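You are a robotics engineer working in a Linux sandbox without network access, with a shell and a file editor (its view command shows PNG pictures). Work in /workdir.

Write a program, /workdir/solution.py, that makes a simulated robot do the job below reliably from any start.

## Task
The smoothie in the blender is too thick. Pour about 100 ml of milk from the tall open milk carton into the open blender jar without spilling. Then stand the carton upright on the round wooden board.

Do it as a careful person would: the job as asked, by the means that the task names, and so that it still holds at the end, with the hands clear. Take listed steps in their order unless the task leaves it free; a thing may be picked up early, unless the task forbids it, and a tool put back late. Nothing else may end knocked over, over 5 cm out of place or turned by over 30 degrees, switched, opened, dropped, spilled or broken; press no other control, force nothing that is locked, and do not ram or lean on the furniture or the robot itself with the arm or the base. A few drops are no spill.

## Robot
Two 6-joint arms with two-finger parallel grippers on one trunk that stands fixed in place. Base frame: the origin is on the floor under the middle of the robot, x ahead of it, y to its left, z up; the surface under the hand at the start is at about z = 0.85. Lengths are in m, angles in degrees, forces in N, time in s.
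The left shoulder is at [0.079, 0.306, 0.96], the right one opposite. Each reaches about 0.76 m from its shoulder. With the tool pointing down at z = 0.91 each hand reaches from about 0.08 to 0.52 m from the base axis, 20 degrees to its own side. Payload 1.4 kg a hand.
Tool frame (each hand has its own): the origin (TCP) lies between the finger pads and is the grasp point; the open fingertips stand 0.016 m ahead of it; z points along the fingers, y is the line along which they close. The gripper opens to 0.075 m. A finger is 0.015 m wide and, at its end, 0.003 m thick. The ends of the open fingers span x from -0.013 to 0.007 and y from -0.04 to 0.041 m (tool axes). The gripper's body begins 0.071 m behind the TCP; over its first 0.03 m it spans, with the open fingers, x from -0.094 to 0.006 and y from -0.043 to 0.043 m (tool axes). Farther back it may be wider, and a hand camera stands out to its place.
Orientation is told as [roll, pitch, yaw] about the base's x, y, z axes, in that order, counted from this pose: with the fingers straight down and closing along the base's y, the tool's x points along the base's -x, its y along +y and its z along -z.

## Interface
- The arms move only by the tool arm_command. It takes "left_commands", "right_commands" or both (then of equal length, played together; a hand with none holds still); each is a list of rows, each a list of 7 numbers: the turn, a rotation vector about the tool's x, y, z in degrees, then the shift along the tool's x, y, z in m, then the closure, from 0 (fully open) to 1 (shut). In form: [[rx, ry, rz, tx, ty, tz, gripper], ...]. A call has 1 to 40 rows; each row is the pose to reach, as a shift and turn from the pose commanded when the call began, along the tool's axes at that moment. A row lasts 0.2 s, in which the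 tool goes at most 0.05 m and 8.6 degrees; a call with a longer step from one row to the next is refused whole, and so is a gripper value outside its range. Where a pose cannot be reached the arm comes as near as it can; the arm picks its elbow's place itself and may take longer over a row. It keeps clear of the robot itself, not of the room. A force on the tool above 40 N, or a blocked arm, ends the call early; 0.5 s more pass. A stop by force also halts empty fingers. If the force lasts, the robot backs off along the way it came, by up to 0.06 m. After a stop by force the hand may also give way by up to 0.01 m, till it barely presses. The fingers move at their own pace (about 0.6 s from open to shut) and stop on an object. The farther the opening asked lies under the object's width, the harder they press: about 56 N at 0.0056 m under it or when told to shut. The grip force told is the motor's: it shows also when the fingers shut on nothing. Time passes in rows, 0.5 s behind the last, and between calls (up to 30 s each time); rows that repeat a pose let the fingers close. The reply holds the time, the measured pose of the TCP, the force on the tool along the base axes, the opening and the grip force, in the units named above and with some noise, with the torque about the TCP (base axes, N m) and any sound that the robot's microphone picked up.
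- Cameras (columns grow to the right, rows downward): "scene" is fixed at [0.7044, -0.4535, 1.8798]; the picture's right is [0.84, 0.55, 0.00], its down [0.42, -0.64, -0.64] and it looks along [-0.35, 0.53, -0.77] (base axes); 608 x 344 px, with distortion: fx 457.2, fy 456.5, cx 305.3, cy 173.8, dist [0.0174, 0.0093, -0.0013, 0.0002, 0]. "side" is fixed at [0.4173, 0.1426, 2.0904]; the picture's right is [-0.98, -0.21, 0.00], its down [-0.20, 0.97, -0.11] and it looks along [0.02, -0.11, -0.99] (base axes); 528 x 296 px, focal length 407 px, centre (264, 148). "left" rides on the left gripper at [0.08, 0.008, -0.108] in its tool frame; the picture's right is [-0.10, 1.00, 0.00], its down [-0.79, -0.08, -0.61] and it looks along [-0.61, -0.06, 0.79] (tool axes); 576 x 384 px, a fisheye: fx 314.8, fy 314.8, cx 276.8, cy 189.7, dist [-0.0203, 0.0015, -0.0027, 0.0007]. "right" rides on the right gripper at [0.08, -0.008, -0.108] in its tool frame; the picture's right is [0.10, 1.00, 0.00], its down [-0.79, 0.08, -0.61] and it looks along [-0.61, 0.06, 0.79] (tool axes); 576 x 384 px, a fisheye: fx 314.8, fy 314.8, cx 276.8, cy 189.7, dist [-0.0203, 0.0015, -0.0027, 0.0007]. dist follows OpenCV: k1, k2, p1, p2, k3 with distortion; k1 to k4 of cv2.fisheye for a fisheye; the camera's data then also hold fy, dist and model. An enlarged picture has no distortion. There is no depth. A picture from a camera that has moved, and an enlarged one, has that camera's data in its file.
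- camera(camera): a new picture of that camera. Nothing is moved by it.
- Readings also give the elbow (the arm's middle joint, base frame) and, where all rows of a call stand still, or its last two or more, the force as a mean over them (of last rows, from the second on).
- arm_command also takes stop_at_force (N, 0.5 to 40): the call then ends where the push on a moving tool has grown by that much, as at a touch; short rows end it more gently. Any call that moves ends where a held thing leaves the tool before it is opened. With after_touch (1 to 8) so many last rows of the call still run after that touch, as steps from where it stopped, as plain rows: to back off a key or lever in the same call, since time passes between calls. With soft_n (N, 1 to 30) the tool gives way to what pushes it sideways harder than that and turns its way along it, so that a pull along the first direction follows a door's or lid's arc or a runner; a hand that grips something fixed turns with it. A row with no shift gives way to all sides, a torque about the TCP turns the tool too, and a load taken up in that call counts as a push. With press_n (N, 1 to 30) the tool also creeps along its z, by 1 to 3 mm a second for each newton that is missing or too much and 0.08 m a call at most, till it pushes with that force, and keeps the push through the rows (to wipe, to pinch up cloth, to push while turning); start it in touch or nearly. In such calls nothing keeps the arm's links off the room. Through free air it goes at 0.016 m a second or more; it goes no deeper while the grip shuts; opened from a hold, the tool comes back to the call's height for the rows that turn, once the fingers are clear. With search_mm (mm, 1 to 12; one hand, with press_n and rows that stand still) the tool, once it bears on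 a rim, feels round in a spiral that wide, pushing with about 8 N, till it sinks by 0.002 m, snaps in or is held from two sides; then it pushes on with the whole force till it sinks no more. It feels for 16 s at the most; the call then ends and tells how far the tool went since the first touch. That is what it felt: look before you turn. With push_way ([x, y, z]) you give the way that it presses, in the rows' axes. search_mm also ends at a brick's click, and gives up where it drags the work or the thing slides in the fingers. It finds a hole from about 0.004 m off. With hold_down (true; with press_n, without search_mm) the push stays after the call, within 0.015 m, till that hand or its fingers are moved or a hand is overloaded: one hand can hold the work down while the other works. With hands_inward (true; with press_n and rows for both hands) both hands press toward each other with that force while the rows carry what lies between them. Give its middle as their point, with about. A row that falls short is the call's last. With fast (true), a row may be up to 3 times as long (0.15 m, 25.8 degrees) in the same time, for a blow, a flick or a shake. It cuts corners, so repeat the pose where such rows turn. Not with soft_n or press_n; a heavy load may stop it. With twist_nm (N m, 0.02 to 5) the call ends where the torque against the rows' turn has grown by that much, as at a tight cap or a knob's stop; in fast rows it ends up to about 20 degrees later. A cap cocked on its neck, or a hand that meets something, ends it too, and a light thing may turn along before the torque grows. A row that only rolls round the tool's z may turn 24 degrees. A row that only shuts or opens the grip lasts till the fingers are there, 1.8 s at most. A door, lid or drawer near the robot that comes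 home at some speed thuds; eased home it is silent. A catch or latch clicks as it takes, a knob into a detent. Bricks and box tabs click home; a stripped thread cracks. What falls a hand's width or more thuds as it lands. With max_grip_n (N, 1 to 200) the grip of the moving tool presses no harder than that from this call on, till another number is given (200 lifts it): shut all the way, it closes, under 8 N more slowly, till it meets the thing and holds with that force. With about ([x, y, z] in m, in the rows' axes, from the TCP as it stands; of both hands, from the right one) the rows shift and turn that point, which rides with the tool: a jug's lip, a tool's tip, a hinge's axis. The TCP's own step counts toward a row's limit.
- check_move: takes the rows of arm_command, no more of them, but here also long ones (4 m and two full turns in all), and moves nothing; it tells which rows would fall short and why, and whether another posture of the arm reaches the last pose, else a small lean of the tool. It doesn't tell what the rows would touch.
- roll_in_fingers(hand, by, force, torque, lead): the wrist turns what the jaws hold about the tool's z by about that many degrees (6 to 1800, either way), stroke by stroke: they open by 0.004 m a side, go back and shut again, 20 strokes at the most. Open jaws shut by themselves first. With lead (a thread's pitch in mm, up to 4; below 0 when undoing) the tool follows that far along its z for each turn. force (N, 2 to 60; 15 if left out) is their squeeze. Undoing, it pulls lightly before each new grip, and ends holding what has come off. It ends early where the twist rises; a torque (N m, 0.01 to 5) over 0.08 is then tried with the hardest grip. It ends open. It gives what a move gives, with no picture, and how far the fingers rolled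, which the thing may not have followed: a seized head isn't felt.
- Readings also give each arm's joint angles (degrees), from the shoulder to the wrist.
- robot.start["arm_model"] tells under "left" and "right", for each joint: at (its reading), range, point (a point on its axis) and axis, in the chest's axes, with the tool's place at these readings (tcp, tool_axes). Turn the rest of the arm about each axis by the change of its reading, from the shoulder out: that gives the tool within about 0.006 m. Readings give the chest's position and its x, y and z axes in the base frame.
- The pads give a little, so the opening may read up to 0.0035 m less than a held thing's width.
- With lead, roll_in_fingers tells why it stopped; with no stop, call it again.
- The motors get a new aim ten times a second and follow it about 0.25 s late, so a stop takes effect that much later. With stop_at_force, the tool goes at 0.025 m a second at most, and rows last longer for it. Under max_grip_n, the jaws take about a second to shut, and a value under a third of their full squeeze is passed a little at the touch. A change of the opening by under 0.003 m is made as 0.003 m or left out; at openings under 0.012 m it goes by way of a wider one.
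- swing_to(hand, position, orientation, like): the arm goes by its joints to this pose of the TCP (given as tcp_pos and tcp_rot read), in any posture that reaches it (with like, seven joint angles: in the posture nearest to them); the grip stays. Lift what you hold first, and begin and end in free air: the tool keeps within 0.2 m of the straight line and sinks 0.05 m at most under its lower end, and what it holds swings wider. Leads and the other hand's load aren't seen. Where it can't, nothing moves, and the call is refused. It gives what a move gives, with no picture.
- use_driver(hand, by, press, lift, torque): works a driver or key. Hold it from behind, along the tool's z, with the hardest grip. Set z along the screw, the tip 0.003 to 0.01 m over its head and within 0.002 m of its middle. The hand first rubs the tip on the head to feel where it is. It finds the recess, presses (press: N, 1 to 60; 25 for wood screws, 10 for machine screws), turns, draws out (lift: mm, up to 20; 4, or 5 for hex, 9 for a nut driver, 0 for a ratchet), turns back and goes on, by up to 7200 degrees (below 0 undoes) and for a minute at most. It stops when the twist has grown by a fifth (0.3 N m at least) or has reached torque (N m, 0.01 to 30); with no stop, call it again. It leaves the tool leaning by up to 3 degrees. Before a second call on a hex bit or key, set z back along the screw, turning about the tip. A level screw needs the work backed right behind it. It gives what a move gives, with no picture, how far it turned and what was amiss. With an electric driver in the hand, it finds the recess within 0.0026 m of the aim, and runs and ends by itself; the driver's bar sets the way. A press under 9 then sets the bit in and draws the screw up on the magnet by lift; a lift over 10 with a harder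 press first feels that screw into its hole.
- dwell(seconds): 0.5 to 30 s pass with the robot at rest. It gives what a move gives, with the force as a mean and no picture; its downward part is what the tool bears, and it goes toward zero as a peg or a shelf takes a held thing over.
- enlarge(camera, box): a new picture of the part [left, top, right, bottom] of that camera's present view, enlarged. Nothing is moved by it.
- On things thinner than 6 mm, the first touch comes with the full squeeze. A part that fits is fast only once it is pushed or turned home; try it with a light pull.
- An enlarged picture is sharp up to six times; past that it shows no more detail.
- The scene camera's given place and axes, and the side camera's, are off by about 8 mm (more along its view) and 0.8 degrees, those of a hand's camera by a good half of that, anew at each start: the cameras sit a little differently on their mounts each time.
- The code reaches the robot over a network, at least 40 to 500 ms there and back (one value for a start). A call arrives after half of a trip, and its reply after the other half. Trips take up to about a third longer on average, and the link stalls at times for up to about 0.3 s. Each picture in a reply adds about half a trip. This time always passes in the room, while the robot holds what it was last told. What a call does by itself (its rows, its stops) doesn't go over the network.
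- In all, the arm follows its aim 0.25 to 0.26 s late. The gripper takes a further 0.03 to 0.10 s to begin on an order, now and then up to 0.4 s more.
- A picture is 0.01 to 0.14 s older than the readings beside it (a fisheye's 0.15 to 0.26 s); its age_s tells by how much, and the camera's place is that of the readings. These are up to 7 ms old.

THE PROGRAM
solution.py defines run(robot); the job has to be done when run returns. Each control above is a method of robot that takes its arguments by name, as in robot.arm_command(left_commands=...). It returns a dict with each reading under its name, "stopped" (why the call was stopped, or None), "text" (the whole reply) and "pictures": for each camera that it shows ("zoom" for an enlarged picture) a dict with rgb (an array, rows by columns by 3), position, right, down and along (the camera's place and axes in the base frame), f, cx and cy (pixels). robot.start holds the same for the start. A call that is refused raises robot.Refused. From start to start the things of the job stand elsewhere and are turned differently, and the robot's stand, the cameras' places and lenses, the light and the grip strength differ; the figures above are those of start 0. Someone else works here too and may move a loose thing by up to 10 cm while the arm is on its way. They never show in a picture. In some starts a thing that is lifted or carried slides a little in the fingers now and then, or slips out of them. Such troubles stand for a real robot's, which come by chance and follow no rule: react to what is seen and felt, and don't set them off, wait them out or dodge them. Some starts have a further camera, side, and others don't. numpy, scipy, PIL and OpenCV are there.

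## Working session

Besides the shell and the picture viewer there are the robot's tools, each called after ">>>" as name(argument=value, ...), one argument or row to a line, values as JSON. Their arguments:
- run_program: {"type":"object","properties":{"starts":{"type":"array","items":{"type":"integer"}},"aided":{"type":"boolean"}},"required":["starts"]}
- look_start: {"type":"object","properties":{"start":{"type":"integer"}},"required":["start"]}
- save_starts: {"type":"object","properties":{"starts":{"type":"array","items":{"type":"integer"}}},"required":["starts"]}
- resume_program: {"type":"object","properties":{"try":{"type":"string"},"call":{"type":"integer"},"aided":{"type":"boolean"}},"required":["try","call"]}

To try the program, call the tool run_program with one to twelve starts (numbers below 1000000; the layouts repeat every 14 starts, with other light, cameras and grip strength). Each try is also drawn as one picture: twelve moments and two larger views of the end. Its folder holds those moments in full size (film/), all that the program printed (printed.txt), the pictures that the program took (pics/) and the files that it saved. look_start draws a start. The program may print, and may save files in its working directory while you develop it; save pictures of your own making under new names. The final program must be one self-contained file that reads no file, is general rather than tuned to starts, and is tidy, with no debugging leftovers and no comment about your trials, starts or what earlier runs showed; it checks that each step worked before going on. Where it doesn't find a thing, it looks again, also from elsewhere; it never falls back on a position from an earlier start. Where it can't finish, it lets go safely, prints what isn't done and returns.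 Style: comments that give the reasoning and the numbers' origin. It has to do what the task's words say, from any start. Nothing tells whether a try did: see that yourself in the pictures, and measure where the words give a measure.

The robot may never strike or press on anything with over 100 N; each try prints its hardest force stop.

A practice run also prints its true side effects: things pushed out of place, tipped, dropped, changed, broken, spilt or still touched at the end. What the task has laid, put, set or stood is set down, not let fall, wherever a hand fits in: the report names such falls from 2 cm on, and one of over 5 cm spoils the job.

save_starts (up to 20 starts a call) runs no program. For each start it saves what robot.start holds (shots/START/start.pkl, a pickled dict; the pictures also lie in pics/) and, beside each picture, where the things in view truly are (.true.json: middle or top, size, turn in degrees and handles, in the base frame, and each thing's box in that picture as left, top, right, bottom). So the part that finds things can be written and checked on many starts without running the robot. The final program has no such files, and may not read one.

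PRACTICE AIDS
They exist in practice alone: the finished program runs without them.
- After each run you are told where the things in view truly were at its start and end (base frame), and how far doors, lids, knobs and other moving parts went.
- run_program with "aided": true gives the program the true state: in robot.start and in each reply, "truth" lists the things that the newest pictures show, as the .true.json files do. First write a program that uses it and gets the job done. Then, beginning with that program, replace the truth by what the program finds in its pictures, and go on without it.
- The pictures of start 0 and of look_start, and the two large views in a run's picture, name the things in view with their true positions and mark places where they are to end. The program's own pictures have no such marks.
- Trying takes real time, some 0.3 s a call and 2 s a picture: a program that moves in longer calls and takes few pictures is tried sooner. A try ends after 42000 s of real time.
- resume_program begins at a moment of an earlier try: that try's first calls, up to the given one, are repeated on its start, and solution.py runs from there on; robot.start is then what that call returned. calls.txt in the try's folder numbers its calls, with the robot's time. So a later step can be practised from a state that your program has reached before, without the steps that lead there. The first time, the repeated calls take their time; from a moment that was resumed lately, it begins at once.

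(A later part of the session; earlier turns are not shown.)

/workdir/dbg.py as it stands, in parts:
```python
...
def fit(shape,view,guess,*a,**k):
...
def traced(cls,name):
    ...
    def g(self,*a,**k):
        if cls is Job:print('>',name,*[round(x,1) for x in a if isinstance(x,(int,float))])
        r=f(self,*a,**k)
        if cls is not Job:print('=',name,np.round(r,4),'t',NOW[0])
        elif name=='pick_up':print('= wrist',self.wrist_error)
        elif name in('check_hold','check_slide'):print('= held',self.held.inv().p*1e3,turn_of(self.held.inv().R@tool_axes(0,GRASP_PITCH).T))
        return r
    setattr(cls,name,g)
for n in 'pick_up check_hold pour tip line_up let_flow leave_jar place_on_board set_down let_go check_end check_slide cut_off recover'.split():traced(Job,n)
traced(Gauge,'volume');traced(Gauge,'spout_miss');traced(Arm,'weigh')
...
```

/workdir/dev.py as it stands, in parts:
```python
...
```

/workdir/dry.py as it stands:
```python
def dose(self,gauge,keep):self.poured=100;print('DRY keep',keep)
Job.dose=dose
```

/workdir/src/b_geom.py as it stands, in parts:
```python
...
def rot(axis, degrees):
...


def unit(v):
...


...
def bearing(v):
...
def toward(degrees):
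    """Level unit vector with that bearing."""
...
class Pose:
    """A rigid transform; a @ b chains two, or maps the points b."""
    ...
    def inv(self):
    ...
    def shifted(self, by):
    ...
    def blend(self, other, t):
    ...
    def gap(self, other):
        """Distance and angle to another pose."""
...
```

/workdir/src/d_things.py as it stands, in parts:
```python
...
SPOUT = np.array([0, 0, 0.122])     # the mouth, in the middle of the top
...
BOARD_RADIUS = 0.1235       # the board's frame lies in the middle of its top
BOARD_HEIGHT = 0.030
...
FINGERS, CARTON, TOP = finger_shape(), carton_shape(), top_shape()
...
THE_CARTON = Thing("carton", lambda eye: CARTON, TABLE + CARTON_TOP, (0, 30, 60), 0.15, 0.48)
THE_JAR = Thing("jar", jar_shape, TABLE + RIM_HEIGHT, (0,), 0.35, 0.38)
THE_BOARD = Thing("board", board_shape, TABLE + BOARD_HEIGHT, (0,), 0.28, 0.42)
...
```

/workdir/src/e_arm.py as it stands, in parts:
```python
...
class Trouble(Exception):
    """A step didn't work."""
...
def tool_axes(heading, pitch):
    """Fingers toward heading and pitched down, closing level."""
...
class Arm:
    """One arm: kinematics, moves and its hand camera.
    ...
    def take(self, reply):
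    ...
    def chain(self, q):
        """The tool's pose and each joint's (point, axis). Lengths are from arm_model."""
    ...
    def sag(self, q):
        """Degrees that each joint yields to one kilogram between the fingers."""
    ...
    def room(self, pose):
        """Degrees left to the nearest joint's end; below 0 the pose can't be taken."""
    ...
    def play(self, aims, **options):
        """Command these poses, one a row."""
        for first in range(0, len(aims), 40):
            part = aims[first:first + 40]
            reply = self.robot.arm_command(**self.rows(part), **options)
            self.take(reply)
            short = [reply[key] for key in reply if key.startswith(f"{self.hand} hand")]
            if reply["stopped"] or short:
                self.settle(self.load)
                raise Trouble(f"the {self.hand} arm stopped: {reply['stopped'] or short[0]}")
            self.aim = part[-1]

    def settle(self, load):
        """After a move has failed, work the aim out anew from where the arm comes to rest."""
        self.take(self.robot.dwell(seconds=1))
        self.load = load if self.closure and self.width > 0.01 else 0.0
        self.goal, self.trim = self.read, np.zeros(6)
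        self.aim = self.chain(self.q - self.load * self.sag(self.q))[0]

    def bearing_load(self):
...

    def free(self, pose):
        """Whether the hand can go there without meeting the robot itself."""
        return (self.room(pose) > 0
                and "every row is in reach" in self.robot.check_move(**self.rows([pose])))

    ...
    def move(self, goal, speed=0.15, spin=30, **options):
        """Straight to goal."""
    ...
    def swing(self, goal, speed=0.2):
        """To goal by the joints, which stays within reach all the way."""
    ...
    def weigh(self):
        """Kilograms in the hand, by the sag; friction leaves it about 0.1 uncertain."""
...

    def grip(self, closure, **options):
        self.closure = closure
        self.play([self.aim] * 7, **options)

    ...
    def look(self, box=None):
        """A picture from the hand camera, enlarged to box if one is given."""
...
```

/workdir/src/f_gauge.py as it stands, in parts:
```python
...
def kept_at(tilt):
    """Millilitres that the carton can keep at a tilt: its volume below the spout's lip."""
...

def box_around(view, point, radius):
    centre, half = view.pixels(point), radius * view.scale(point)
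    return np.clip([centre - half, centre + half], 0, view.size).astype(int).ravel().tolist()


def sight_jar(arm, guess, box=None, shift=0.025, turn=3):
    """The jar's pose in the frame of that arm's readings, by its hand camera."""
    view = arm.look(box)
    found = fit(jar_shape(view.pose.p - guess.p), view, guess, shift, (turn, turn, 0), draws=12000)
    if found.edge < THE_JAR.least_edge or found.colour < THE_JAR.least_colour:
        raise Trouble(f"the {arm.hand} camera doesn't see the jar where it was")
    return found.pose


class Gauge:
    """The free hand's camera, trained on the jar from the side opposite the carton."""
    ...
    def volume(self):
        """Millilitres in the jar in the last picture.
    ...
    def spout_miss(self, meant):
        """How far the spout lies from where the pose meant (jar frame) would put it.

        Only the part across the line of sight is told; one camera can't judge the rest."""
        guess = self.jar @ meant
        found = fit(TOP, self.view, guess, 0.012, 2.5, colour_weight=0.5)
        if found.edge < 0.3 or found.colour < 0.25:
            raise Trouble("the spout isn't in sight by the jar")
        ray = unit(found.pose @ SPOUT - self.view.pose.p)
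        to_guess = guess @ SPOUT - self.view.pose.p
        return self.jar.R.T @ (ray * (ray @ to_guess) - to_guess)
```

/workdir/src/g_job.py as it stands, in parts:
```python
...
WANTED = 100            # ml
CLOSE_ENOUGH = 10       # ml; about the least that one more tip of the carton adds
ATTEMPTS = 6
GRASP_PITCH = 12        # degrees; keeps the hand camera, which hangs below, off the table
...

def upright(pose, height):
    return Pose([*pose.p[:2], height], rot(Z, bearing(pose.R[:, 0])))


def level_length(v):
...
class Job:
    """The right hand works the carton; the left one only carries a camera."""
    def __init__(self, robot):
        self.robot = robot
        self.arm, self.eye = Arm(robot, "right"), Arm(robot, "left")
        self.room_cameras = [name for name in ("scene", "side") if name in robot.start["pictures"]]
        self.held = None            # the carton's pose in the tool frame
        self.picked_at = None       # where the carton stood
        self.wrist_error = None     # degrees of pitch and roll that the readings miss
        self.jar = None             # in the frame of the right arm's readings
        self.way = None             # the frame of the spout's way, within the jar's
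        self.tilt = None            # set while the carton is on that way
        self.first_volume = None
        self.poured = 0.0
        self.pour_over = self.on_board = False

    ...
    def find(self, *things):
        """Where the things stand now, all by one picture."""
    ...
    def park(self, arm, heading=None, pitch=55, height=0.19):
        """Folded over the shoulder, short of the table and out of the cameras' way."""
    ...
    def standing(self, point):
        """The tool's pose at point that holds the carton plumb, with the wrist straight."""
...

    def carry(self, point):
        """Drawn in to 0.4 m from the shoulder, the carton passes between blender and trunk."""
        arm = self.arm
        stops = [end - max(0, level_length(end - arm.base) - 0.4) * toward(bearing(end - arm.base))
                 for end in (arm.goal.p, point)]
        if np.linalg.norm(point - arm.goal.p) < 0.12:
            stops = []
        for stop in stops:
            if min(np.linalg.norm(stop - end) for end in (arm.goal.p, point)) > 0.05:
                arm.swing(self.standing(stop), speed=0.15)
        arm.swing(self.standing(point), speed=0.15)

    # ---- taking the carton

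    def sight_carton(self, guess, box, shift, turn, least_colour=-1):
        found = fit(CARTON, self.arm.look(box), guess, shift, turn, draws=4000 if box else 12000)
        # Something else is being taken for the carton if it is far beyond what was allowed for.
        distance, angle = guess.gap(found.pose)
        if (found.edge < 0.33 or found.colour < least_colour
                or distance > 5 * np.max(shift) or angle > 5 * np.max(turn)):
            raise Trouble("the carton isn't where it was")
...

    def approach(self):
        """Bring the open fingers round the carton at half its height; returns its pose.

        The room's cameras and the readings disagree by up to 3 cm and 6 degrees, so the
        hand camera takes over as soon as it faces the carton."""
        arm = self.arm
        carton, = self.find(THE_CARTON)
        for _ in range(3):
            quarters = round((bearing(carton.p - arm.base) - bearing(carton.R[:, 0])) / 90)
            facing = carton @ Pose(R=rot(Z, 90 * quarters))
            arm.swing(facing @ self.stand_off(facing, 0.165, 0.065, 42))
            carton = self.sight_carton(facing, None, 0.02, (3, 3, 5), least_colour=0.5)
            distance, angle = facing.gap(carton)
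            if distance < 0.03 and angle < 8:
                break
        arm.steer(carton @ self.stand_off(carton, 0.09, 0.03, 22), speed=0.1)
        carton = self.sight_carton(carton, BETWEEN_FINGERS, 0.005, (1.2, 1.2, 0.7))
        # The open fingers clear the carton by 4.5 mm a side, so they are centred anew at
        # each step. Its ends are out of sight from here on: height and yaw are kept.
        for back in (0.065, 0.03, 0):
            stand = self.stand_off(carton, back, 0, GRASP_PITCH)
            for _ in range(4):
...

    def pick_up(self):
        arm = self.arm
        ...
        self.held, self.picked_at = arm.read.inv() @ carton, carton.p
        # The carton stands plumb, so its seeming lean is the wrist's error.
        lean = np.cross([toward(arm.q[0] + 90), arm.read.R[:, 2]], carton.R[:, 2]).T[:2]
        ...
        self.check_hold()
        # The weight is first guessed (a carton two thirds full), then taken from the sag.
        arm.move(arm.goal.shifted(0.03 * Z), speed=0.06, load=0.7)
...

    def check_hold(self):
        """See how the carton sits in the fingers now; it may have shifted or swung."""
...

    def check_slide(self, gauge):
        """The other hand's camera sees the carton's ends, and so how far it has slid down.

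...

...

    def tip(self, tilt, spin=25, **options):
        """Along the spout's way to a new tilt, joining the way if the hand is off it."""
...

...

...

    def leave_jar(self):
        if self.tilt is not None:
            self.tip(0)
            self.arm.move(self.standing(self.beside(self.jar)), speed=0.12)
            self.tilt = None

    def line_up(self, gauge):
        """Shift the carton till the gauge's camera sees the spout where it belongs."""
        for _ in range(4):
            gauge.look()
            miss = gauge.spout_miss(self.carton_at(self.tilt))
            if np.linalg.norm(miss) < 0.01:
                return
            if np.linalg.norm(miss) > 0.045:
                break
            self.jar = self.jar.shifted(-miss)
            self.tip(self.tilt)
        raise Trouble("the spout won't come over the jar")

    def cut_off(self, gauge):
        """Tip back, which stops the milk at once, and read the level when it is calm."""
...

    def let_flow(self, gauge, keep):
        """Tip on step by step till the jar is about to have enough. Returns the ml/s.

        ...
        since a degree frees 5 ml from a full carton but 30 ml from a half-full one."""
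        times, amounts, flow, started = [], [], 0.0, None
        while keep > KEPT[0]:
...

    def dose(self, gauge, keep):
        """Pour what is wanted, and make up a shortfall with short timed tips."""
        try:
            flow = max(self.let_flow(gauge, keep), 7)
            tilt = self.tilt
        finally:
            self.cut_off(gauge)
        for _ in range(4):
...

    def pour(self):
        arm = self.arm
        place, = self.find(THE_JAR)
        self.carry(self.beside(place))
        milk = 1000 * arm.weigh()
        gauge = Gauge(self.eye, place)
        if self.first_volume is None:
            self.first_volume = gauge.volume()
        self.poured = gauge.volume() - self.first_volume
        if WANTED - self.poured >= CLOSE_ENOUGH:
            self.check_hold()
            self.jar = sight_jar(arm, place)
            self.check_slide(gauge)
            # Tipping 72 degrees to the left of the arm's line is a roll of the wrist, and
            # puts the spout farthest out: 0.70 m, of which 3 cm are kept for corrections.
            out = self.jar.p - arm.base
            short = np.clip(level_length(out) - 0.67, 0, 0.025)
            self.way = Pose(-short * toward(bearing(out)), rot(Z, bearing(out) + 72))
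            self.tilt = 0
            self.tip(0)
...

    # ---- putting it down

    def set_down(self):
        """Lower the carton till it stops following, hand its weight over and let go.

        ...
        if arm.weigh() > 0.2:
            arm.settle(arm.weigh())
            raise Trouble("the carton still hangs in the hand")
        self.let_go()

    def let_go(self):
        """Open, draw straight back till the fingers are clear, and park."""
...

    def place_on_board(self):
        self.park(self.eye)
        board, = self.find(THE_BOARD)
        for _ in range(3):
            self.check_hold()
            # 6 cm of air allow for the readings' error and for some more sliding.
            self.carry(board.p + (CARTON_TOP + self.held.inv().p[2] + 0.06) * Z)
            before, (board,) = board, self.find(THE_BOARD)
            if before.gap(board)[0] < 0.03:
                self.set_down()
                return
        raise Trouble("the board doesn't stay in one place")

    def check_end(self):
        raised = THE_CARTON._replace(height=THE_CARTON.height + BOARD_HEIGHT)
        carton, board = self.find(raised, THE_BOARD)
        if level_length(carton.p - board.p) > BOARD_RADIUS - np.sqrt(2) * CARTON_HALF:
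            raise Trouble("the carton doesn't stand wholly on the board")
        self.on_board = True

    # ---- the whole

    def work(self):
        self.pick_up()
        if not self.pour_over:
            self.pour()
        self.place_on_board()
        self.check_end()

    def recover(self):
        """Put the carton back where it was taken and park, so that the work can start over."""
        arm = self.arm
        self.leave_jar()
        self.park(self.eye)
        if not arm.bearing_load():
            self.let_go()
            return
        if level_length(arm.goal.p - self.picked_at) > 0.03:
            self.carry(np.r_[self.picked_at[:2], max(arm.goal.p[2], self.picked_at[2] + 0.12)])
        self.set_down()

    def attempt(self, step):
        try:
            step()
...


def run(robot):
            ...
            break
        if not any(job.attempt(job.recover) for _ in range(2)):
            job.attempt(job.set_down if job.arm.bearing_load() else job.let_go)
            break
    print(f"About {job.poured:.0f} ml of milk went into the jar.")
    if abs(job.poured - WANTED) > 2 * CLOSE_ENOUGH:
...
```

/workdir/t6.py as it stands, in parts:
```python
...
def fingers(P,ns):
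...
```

```bash
cd /workdir && cp -r src src_bak1 && python3 - <<'E'
import re
def sub(f,a,b,n=1):
    s=open(f).read(); assert s.count(a)>=1,(f,a); open(f,'w').write(s.replace(a,b) if n==0 else s.replace(a,b,n))
def between(f,a,b,new):
    s=open(f).read(); i=s.index(a); j=s.index(b,i); open(f,'w').write(s[:i]+new+s[j:])
A='src/e_arm.py';G='src/f_gauge.py';J='src/g_job.py'
sub(A,"self.settle(self.load)\n","self.settle()\n")
between(A,"    def settle(self, load):","    def free(self, pose):",'''    def settle(self):
        """After a move has failed, work the aim out anew from where the arm comes to rest."""
        self.take(self.robot.dwell(seconds=3))      # long enough for emptied jaws to shut
        self.aim = self.chain(self.q - self.gripping() * self.load * self.sag(self.q))[0]
        self.take_stock()

    def take_stock(self):
        """Go on from where the hand really is, with the load that it really bears."""
        self.load = max(self.weigh(), 0) if self.gripping() else 0.0
        self.goal, self.trim = self.read, np.zeros(6)

    def gripping(self):
        return self.closure > 0 and self.width > 0.01

''')
between(G,"def box_around(","def sight_jar(","")
between(G,"        found = fit(TOP, self.view","        ray = unit(",'''        found = fit(TOP, self.view, guess, 0.012, 2.5, colour_weight=0.5)
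        if found.edge < 0.3 or found.colour < 0.1:      # glare can whiten the green top
            return None
''')
sub(G,'''would put it.

        Only the part''','''would put it.

        None if it isn't in sight. Only the part''')
sub(G,'''None if it isn't in sight. Only the part across the line of sight is told; one camera can't judge the rest."""''','''None if it isn't in sight. Only the part across the line of sight is told; one
        camera can't judge the rest."""''')

between(J,"ATTEMPTS = 6","def upright(",'''ATTEMPTS = 12           # each slide in the fingers costs one
GRASP_PITCH = 12        # degrees; keeps the hand camera, which hangs below, off the table
GRIP_FORCE = 25         # N; the jaws give 3 less. The carton slips under 10 and dents over 26.
AIR = 0.04              # carried this low, a carton that slips out lands on its foot
LANE = 0.21             # before the jar, midway between the blender and the table's edge
BETWEEN_FINGERS = [150, 0, 410, 310]    # that part of the hand camera's picture

# The spout's way to the jar's middle, by the carton's tilt. The carton's underside keeps
# 3 cm from the rim. The spout is inside the rim from 52 degrees on, where a carton that is
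# 95 % full starts to run, and then goes on to the middle, because slow milk creeps back
# along the carton before it drips.
WAY_TILT = (45, 52, 60, 75, 90, 105)
WAY_BACK = (0.10, 0.055, 0.02, 0.008, 0.008, 0.008)
WAY_UP = (0.10, 0.10, 0.103, 0.079, 0.062, 0.05)


''')
sub(J,"        self.picked_at = None       # where the carton stood\n","        self.floor = None           # the height of its middle where it stood\n")
sub(J,"        self.first_volume = None\n","        self.gauge = self.first_volume = None\n")
between(J,"    def carry(self, point):","    # ---- taking the carton",'''    def over(self, point, air):
        """The point for the tool that leaves so much air under the carton."""
        return np.r_[point[:2], self.floor + self.held.inv().p[2] + air]

    def carry(self, point):
        """Low and slowly, in legs too short to drag the carton over should it slide down."""
        arm = self.arm
        end = self.over(point, AIR)
        legs = int(level_length(end - arm.goal.p) / 0.045) + 1
        for stop in np.linspace(self.over(arm.goal.p, AIR), end, legs + 1)[1:]:
            last = arm.goal
            arm.move(self.standing(stop), speed=0.06)
            if arm.weigh() < arm.load - 0.25:
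                arm.move(last.blend(arm.goal, 0.5), speed=0.06)
                raise Trouble("the carton has slid down onto the table")

''')
sub(J,"    def approach(self):\n","    def approach(self, carton):\n")
sub(J,"        carton, = self.find(THE_CARTON)\n        for _ in range(3):","        for _ in range(3):")
between(J,"    def pick_up(self):","        # The carton stands plumb",'''    def pick_up(self, place):
        arm = self.arm
        carton = self.approach(place)
        self.held, self.floor = arm.read.inv() @ carton, carton.p[2]
''')
between(J,"        # The weight is first guessed","    def check_hold",'''        # The weight is first guessed (a carton three quarters full), then taken from the
        # sag. It is the same at both heights only if the carton hangs free.
        weights = []
        for _ in range(2):
            arm.move(arm.goal.shifted(AIR / 2 * Z), speed=0.05, load=0.8)
            weights.append(arm.weigh())
        if min(weights) < 0.15 or np.ptp(weights) > 0.12:
            raise Trouble("the carton slides in the fingers instead of rising")
        arm.move(arm.goal, speed=0.05, load=np.mean(weights))
        self.check_hold()

''')
between(J,"    def check_slide(self, gauge):","    def tip(",'''    def check_slide(self, most):
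        """The other hand's camera sees the carton's ends, and so how far it has slid down.

        The jar, which both hands have seen, ties their frames together."""
        guess = self.gauge.jar @ self.jar.inv() @ self.arm.read @ self.held
        found = fit(CARTON, self.eye.look(), guess, (0.02, 0.01, 0.03), (2, 2, 3), 0.5, draws=12000)
        if found.edge < 0.25 or found.colour < 0.3:
            raise Trouble("the left camera doesn't see the carton in the right hand")
        self.held = self.held @ Pose((guess.inv() @ found.pose.p) * Z)
        if abs(self.held.inv().p[2]) > most:
            raise Trouble("the carton has slid down in the fingers")

    # ---- pouring

    def survey(self, place):
        """Let both hands see the jar while they are still empty, and read its level."""
        arm = self.arm
        # The hand stays 7 cm higher than the carton, with the jar between its fingers.
        heading = bearing(place.p - arm.base)
        arm.swing(Pose(place.p - 0.24 * toward(heading) + 0.015 * Z, tool_axes(heading, 40)))
        self.jar = sight_jar(arm, place)
        self.park(arm)
        # Tipping 72 degrees to the left of the arm's line is a roll of the wrist, and puts
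        # the spout farthest out: 0.70 m, of which 3 cm are kept for corrections.
        short = np.clip(level_length(self.jar.p - arm.base) - 0.67, 0, 0.025)
        self.way = Pose(-short * toward(heading), rot(Z, heading + 72))
        self.gauge = Gauge(self.eye, place)
        if self.first_volume is None:
            self.first_volume = self.gauge.volume()
        self.poured = self.gauge.volume() - self.first_volume
        self.pour_over = WANTED - self.poured < CLOSE_ENOUGH

    def beside(self):
        """In the lane, as far to the jar's right as the hand is when the spout's way begins."""
        return self.jar.p - (LANE, 0.19, 0)

    def carton_at(self, tilt):
        """The carton's pose in the jar's frame at that point of the spout's way."""
        back, up = (np.interp(tilt, WAY_TILT, way) for way in (WAY_BACK, WAY_UP))
        # 10 degrees of spin about its own axis lower the wrist, which then reaches farther.
        R = rot(Y, tilt) @ rot(Z, -90 - 10)
        return self.way @ Pose((-back, 0, up) - R @ SPOUT, R)

''')
between(J,"    def leave_jar(self):","    def cut_off(",'''    def leave_jar(self):
        if self.tilt is not None:
            self.tip(WAY_TILT[0])
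            self.arm.move(self.standing(self.over(self.beside(), AIR + 0.02)), speed=0.1)
            self.tilt = None

    def line_up(self):
        """Shift the carton till the gauge's camera sees the spout where it belongs."""
        for _ in range(5):
            self.gauge.look()
            miss = self.gauge.spout_miss(self.carton_at(self.tilt))
            if miss is None or np.linalg.norm(miss) > 0.05:
                continue
            if np.linalg.norm(miss) < 0.01:
                return
            self.jar = self.jar.shifted(-miss)
            self.tip(self.tilt)
        raise Trouble("the spout won't come over the jar")

''')
between(J,"    def pour(self):","    # ---- putting it down",'''    def pour(self):
        arm = self.arm
        self.carry(self.beside())
        self.gauge.look()
        self.check_hold()
        # Held more than 3 cm off its middle, the tipped carton would twist the wrist.
        self.check_slide(0.03)
        self.tilt = WAY_TILT[0]
        for tilt in (WAY_TILT[0], 60):
            self.tip(tilt)
            self.line_up()
        self.dose(min(1000 * arm.load + 40, kept_at(62)))
        self.pour_over = True
        self.leave_jar()
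        arm.take_stock()
        self.check_hold()
        self.check_slide(0.05)

''')
s=open(J).read()
s=s.replace("def cut_off(self, gauge)","def cut_off(self)").replace("def let_flow(self, gauge, keep)","def let_flow(self, keep)").replace("def dose(self, gauge, keep)","def dose(self, keep)")
s=s.replace("self.cut_off(gauge)","self.cut_off()").replace("self.let_flow(gauge, keep)","self.let_flow(keep)")
s=re.sub(r"(?<![.\w])gauge\.(look|volume|spout_miss)",r"self.gauge.\1",s)
open(J,'w').write(s)
sub(J,'''            if np.linalg.norm(self.gauge.spout_miss(self.carton_at(self.tilt))) > 0.025:
''','''            miss = self.gauge.spout_miss(self.carton_at(self.tilt))
            doubts = doubts + 1 if miss is None or np.linalg.norm(miss) > 0.025 else 0
            if doubts > 1:      # the stream can mislead a single fit
''')
sub(J,"times, amounts, flow, started = [], [], 0.0, None","times, amounts, flow, started, doubts = [], [], 0.0, None, 0")
sub(J,'''            arm.settle(arm.weigh())
''','')
between(J,"    def place_on_board(self):","    def check_end(",'''    def place_on_board(self):
        arm = self.arm
        self.park(self.eye)
        board, = self.find(THE_BOARD)
        short_of_it = board.p[1] - BOARD_RADIUS - 0.07
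        if arm.goal.p[1] < short_of_it - 0.02:
            self.carry([self.beside()[0], short_of_it])
            self.check_hold()
        # 6 cm of air allow for the sag at full reach and for some more sliding.
        air = BOARD_HEIGHT + 0.06
        arm.move(self.standing(self.over(arm.goal.p, air)), speed=0.06)
        for _ in range(3):
            arm.move(self.standing(self.over(board.p, air)), speed=0.08)
            before, (board,) = board, self.find(THE_BOARD)
            if before.gap(board)[0] < 0.03:
                self.set_down()
                return
        raise Trouble("the board doesn't stay in one place")

''')
between(J,"    def work(self):","    def attempt(",'''    def work(self):
        carton, = self.find(THE_CARTON)
        if not self.pour_over:
            self.survey(*self.find(THE_JAR))
        self.pick_up(carton)
        if not self.pour_over:
            self.pour()
        self.place_on_board()
        self.check_end()

    def recover(self):
        """Stand the carton down and park, so that the work can start over."""
        self.leave_jar()
        self.arm.take_stock()
        if self.arm.load > 0.15:
            self.set_down()
        else:
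            self.let_go()
        self.park(self.eye)

''')
sub(J,'''        if not any(job.attempt(job.recover) for _ in range(2)):
            job.attempt(job.set_down if job.arm.bearing_load() else job.let_go)
            break
''','''        if not any(job.attempt(job.recover) for _ in range(3)):
            break
''')
E
sed -i "s/'pick_up check_hold pour/'survey carry pick_up check_hold pour/" dbg.py
sed -i "s/if cls is not Job:print('=',name,np.round(r,4)/if cls is not Job:print('=',name,r if r is None else np.round(r,4)/" dbg.py
echo "def dose(self,keep):self.poured=100;print('DRY keep',keep)
Job.dose=dose" > dry.py
sed -n 215,330p src/g_job.py
```

```text
    def survey(self, place):
        """Let both hands see the jar while they are still empty, and read its level."""
        arm = self.arm
        # The hand stays 7 cm higher than the carton, with the jar between its fingers.
        heading = bearing(place.p - arm.base)
        arm.swing(Pose(place.p - 0.24 * toward(heading) + 0.015 * Z, tool_axes(heading, 40)))
        self.jar = sight_jar(arm, place)
        self.park(arm)
        # Tipping 72 degrees to the left of the arm's line is a roll of the wrist, and puts
        # the spout farthest out: 0.70 m, of which 3 cm are kept for corrections.
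        short = np.clip(level_length(self.jar.p - arm.base) - 0.67, 0, 0.025)
        self.way = Pose(-short * toward(heading), rot(Z, heading + 72))
        self.gauge = Gauge(self.eye, place)
        if self.first_volume is None:
            self.first_volume = self.gauge.volume()
        self.poured = self.gauge.volume() - self.first_volume
        self.pour_over = WANTED - self.poured < CLOSE_ENOUGH

    def beside(self):
        """In the lane, as far to the jar's right as the hand is when the spout's way begins."""
        return self.jar.p - (LANE, 0.19, 0)

    def carton_at(self, tilt):
        """The carton's pose in the jar's frame at that point of the spout's way."""
        back, up = (np.interp(tilt, WAY_TILT, way) for way in (WAY_BACK, WAY_UP))
        # 10 degrees of spin about its own axis lower the wrist, which then reaches farther.
        R = rot(Y, tilt) @ rot(Z, -90 - 10)
        return self.way @ Pose((-back, 0, up) - R @ SPOUT, R)

    def tip(self, tilt, spin=25, **options):
        """Along the spout's way to a new tilt, joining the way if the hand is off it."""
        first = self.tilt

        def tool(t):
            return self.jar @ self.carton_at(first + t * (tilt - first)) @ self.held.inv()

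        off = tool(0).inv() @ self.arm.goal
        self.arm.follow(lambda t: tool(t) @ off.blend(Pose(), t), 0.12, spin, **options)
        self.tilt = tilt

    def leave_jar(self):
        if self.tilt is not None:
            self.tip(WAY_TILT[0])
            self.arm.move(self.standing(self.over(self.beside(), AIR + 0.02)), speed=0.1)
            self.tilt = None

    def line_up(self):
        """Shift the carton till the gauge's camera sees the spout where it belongs."""
        for _ in range(5):
            self.gauge.look()
            miss = self.gauge.spout_miss(self.carton_at(self.tilt))
            if miss is None or np.linalg.norm(miss) > 0.05:
                continue
            if np.linalg.norm(miss) < 0.01:
                return
            self.jar = self.jar.shifted(-miss)
            self.tip(self.tilt)
        raise Trouble("the spout won't come over the jar")

    def cut_off(self):
        """Tip back, which stops the milk at once, and read the level when it is calm."""
        self.tip(max(self.tilt - 12, 55), spin=40)
        self.robot.dwell(seconds=1.5)
        self.gauge.look()
        self.poured = self.gauge.volume() - self.first_volume

    def let_flow(self, keep):
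        """Tip on step by step till the jar is about to have enough. Returns the ml/s.

        The steps go by keep, the millilitres that the carton could keep at its tilt,
        since a degree frees 5 ml from a full carton but 30 ml from a half-full one."""
        times, amounts, flow, started, doubts = [], [], 0.0, None, 0
        while keep > KEPT[0]:
            self.tip(tilt_to_keep(keep), rest=0)
            self.gauge.look()
            miss = self.gauge.spout_miss(self.carton_at(self.tilt))
            doubts = doubts + 1 if miss is None or np.linalg.norm(miss) > 0.025 else 0
            if doubts > 1:      # the stream can mislead a single fit
                raise Trouble("the spout has strayed from the jar's middle")
            times.append(self.arm.time)
            amounts.append(self.gauge.volume() - self.first_volume)
            if len(times) > 2:
                # Waves put a reading up to 12 ml off; a line through five evens that out.
                flow, amount = np.polyfit(np.subtract(times[-5:], times[-1]), amounts[-5:], 1)
                flow = np.clip(flow, 0.1, 20)
                # The picture's age and the way over the network take 0.6 of a round; the
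                # arm's lag, the tipping back and the milk's fall take 0.7 s more.
                round_time = np.median(np.diff(times[-5:]))
                left = (WANTED - amount) / flow - 0.6 * round_time - 0.7
                if left < 0.8 * round_time:
                    time.sleep(max(left, 0))
                    break
                if started is None and amount - amounts[0] > 20:
                    started = keep
                if started is not None and started - keep > 2 * WANTED:
                    break       # much more is let go than is seen to arrive: read it when calm
            keep -= np.clip(30 - 2 * flow, 0, 25)       # settles at about 9 ml/s
        return flow

    def dose(self, keep):
        """Pour what is wanted, and make up a shortfall with short timed tips."""
        try:
            flow = max(self.let_flow(keep), 7)
            tilt = self.tilt
        finally:
            self.cut_off()
        for _ in range(4):
            missing = WANTED - self.poured
            if missing < CLOSE_ENOUGH:
                break
            # The milk runs for about a second even if the carton is tipped back at once.
            self.tip(tilt, spin=12, rest=int(np.clip(missing / flow - 1, 0, 4) / ROW_TIME))
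            self.cut_off()
            tilt += 0.7
```

```bash
cd /workdir && cat > ed.py <<'E'
def sub(f,a,b,n=1):
    s=open(f).read(); assert s.count(a)>=1,(f,a); open(f,'w').write(s.replace(a,b) if n==0 else s.replace(a,b,n))
def between(f,a,b,new):
    s=open(f).read(); i=s.index(a); j=s.index(b,i) if b else len(s); open(f,'w').write(s[:i]+new+s[j:])
A='src/e_arm.py';G='src/f_gauge.py';J='src/g_job.py';V='src/c_view.py';T='src/d_things.py'
E
python3 - <<'E'
from ed import *
sub(J,"        arm.take_stock()\n        self.check_hold()\n        self.check_slide(0.05)","        self.check_hold()\n        self.check_slide(0.05)")
between(J,"    def leave_jar(self):","    def line_up(",'''    def leave_jar(self):
        if self.tilt is not None and self.arm.gripping():
            self.tip(WAY_TILT[0])
            self.arm.move(self.standing(self.over(self.beside(), AIR + 0.01)), speed=0.1,
                          load=self.weight - self.poured / 1000)
        self.tilt = None

''')
sub(J,"        arm.move(arm.goal, speed=0.05, load=np.mean(weights))\n","        arm.move(arm.goal, speed=0.05, load=np.mean(weights))\n        self.weight = arm.load + self.poured / 1000\n")
sub(J,"        self.wrist_error = None ","        self.weight = None          # kg, before any milk was poured\n        self.wrist_error = None ")
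sub(J,"            if arm.weigh() < arm.load - 0.25:\n","            if arm.lightened():\n")
sub(A,"    def grip(self,",'''    def lightened(self):
        """Whether something else has taken over a good part of the load."""
        return self.weigh() < self.load - 0.25

    def grip(self,''')
sub(J,'''        for _ in range(3):
            arm.move(self.standing(self.over(board.p, air)), speed=0.08)
''','''        for _ in range(3):
            if arm.lightened():
                raise Trouble("the carton has slid down onto what is under it")
            arm.move(self.standing(self.over(board.p, air)), speed=0.08)
''')
E
cat > t15.py <<'E'
exec(open('dev.py').read())
arm=Arm.__new__(Arm);arm.sign=1;arm.base=np.array([.06,-.3,.96])
for jp in [(.637,-.03),(.637,.07),(.687,-.08),(.66,.09),(.70,-.1),(.61,-.05)]:
  for we in [(0,0),(6,3),(-5,-3)]:
    j=Job.__new__(Job);j.arm=arm;j.wrist_error=we;j.held=Pose(R=tool_axes(0,12)).inv();j.floor=.961
    j.jar=Pose((*jp,1.162+.004*we[0]));h=bearing(j.jar.p-arm.base);j.jar.R=rot(toward(h+90),-we[0])
    short=np.clip(level_length(j.jar.p-arm.base)-.67,0,.025);j.way=Pose(-short*toward(h),rot(Z,h+72))
    s=Pose(np.r_[jp,1.162]-.24*toward(h)+.015*Z,tool_axes(h,40))
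    a=j.standing(j.over(j.beside(),AIR));b=j.jar@j.carton_at(45)@j.held.inv()
    cl=[]
    for t in np.linspace(0,1,21):
        P=j.jar.inv()@(a.blend(b,t)@j.held@CARTON.points);r=np.hypot(P[:,0],P[:,1]);cl.append(np.hypot(np.maximum(r-np.where(P[:,2]<-.17,.085,.07),0),np.maximum(P[:,2],0)).min())
    print(jp,we,'sight room %.0f'%arm.room(s),'blend room %.0f'%min(arm.room(a.blend(b,t)) for t in np.linspace(0,1,21)),'clear %.3f'%min(cl),'way',[round(arm.room(j.jar@j.carton_at(t)@j.held.inv())) for t in (45,52,60,75,90,104)])
E
OMP_NUM_THREADS=1 python3 t15.py
```

```text
(0.637, -0.03) (0, 0) sight room 28 blend room 24 clear 0.049 way [62, 57, 54, 41, 25, 10]
(0.637, -0.03) (6, 3) sight room 28 blend room 18 clear 0.050 way [62, 57, 54, 41, 25, 10]
(0.637, -0.03) (-5, -3) sight room 28 blend room 28 clear 0.048 way [62, 57, 54, 41, 25, 10]
(0.637, 0.07) (0, 0) sight room 25 blend room 29 clear 0.048 way [58, 54, 48, 41, 25, 10]
(0.637, 0.07) (6, 3) sight room 25 blend room 24 clear 0.050 way [61, 57, 51, 41, 25, 10]
(0.637, 0.07) (-5, -3) sight room 25 blend room 34 clear 0.047 way [54, 50, 44, 41, 25, 10]
(0.687, -0.08) (0, 0) sight room 27 blend room 31 clear 0.053 way [61, 57, 51, 41, 25, 10]
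(0.687, -0.08) (6, 3) sight room 27 blend room 26 clear 0.053 way [62, 57, 54, 41, 25, 10]
(0.687, -0.08) (-5, -3) sight room 27 blend room 36 clear 0.053 way [58, 54, 48, 41, 25, 10]
(0.66, 0.09) (0, 0) sight room 21 blend room 35 clear 0.052 way [47, 41, 32, 41, 25, 10]
(0.66, 0.09) (6, 3) sight room 21 blend room 30 clear 0.054 way [51, 45, 38, 41, 25, 10]
(0.66, 0.09) (-5, -3) sight room 21 blend room 40 clear 0.051 way [42, 35, 22, 38, 24, 10]
(0.7, -0.1) (0, 0) sight room 26 blend room 34 clear 0.054 way [58, 54, 48, 41, 25, 10]
(0.7, -0.1) (6, 3) sight room 26 blend room 28 clear 0.055 way [61, 56, 51, 41, 25, 10]
(0.7, -0.1) (-5, -3) sight room 26 blend room 38 clear 0.055 way [55, 51, 45, 41, 25, 10]
(0.61, -0.05) (0, 0) sight room 27 blend room 19 clear 0.049 way [63, 57, 54, 41, 25, 10]
(0.61, -0.05) (6, 3) sight room 27 blend room 13 clear 0.050 way [63, 57, 54, 41, 25, 10]
(0.61, -0.05) (-5, -3) sight room 27 blend room 24 clear 0.049 way [62, 57, 54, 41, 25, 10]
```

```bash
cd /workdir && echo "def dose(self,keep):print('DRY keep',keep)
Job.dose=dose" > dry.py && cat src/*.py dbg.py dry.py > solution.py && python3 -c "import solution"
```

```text
(no output)
```

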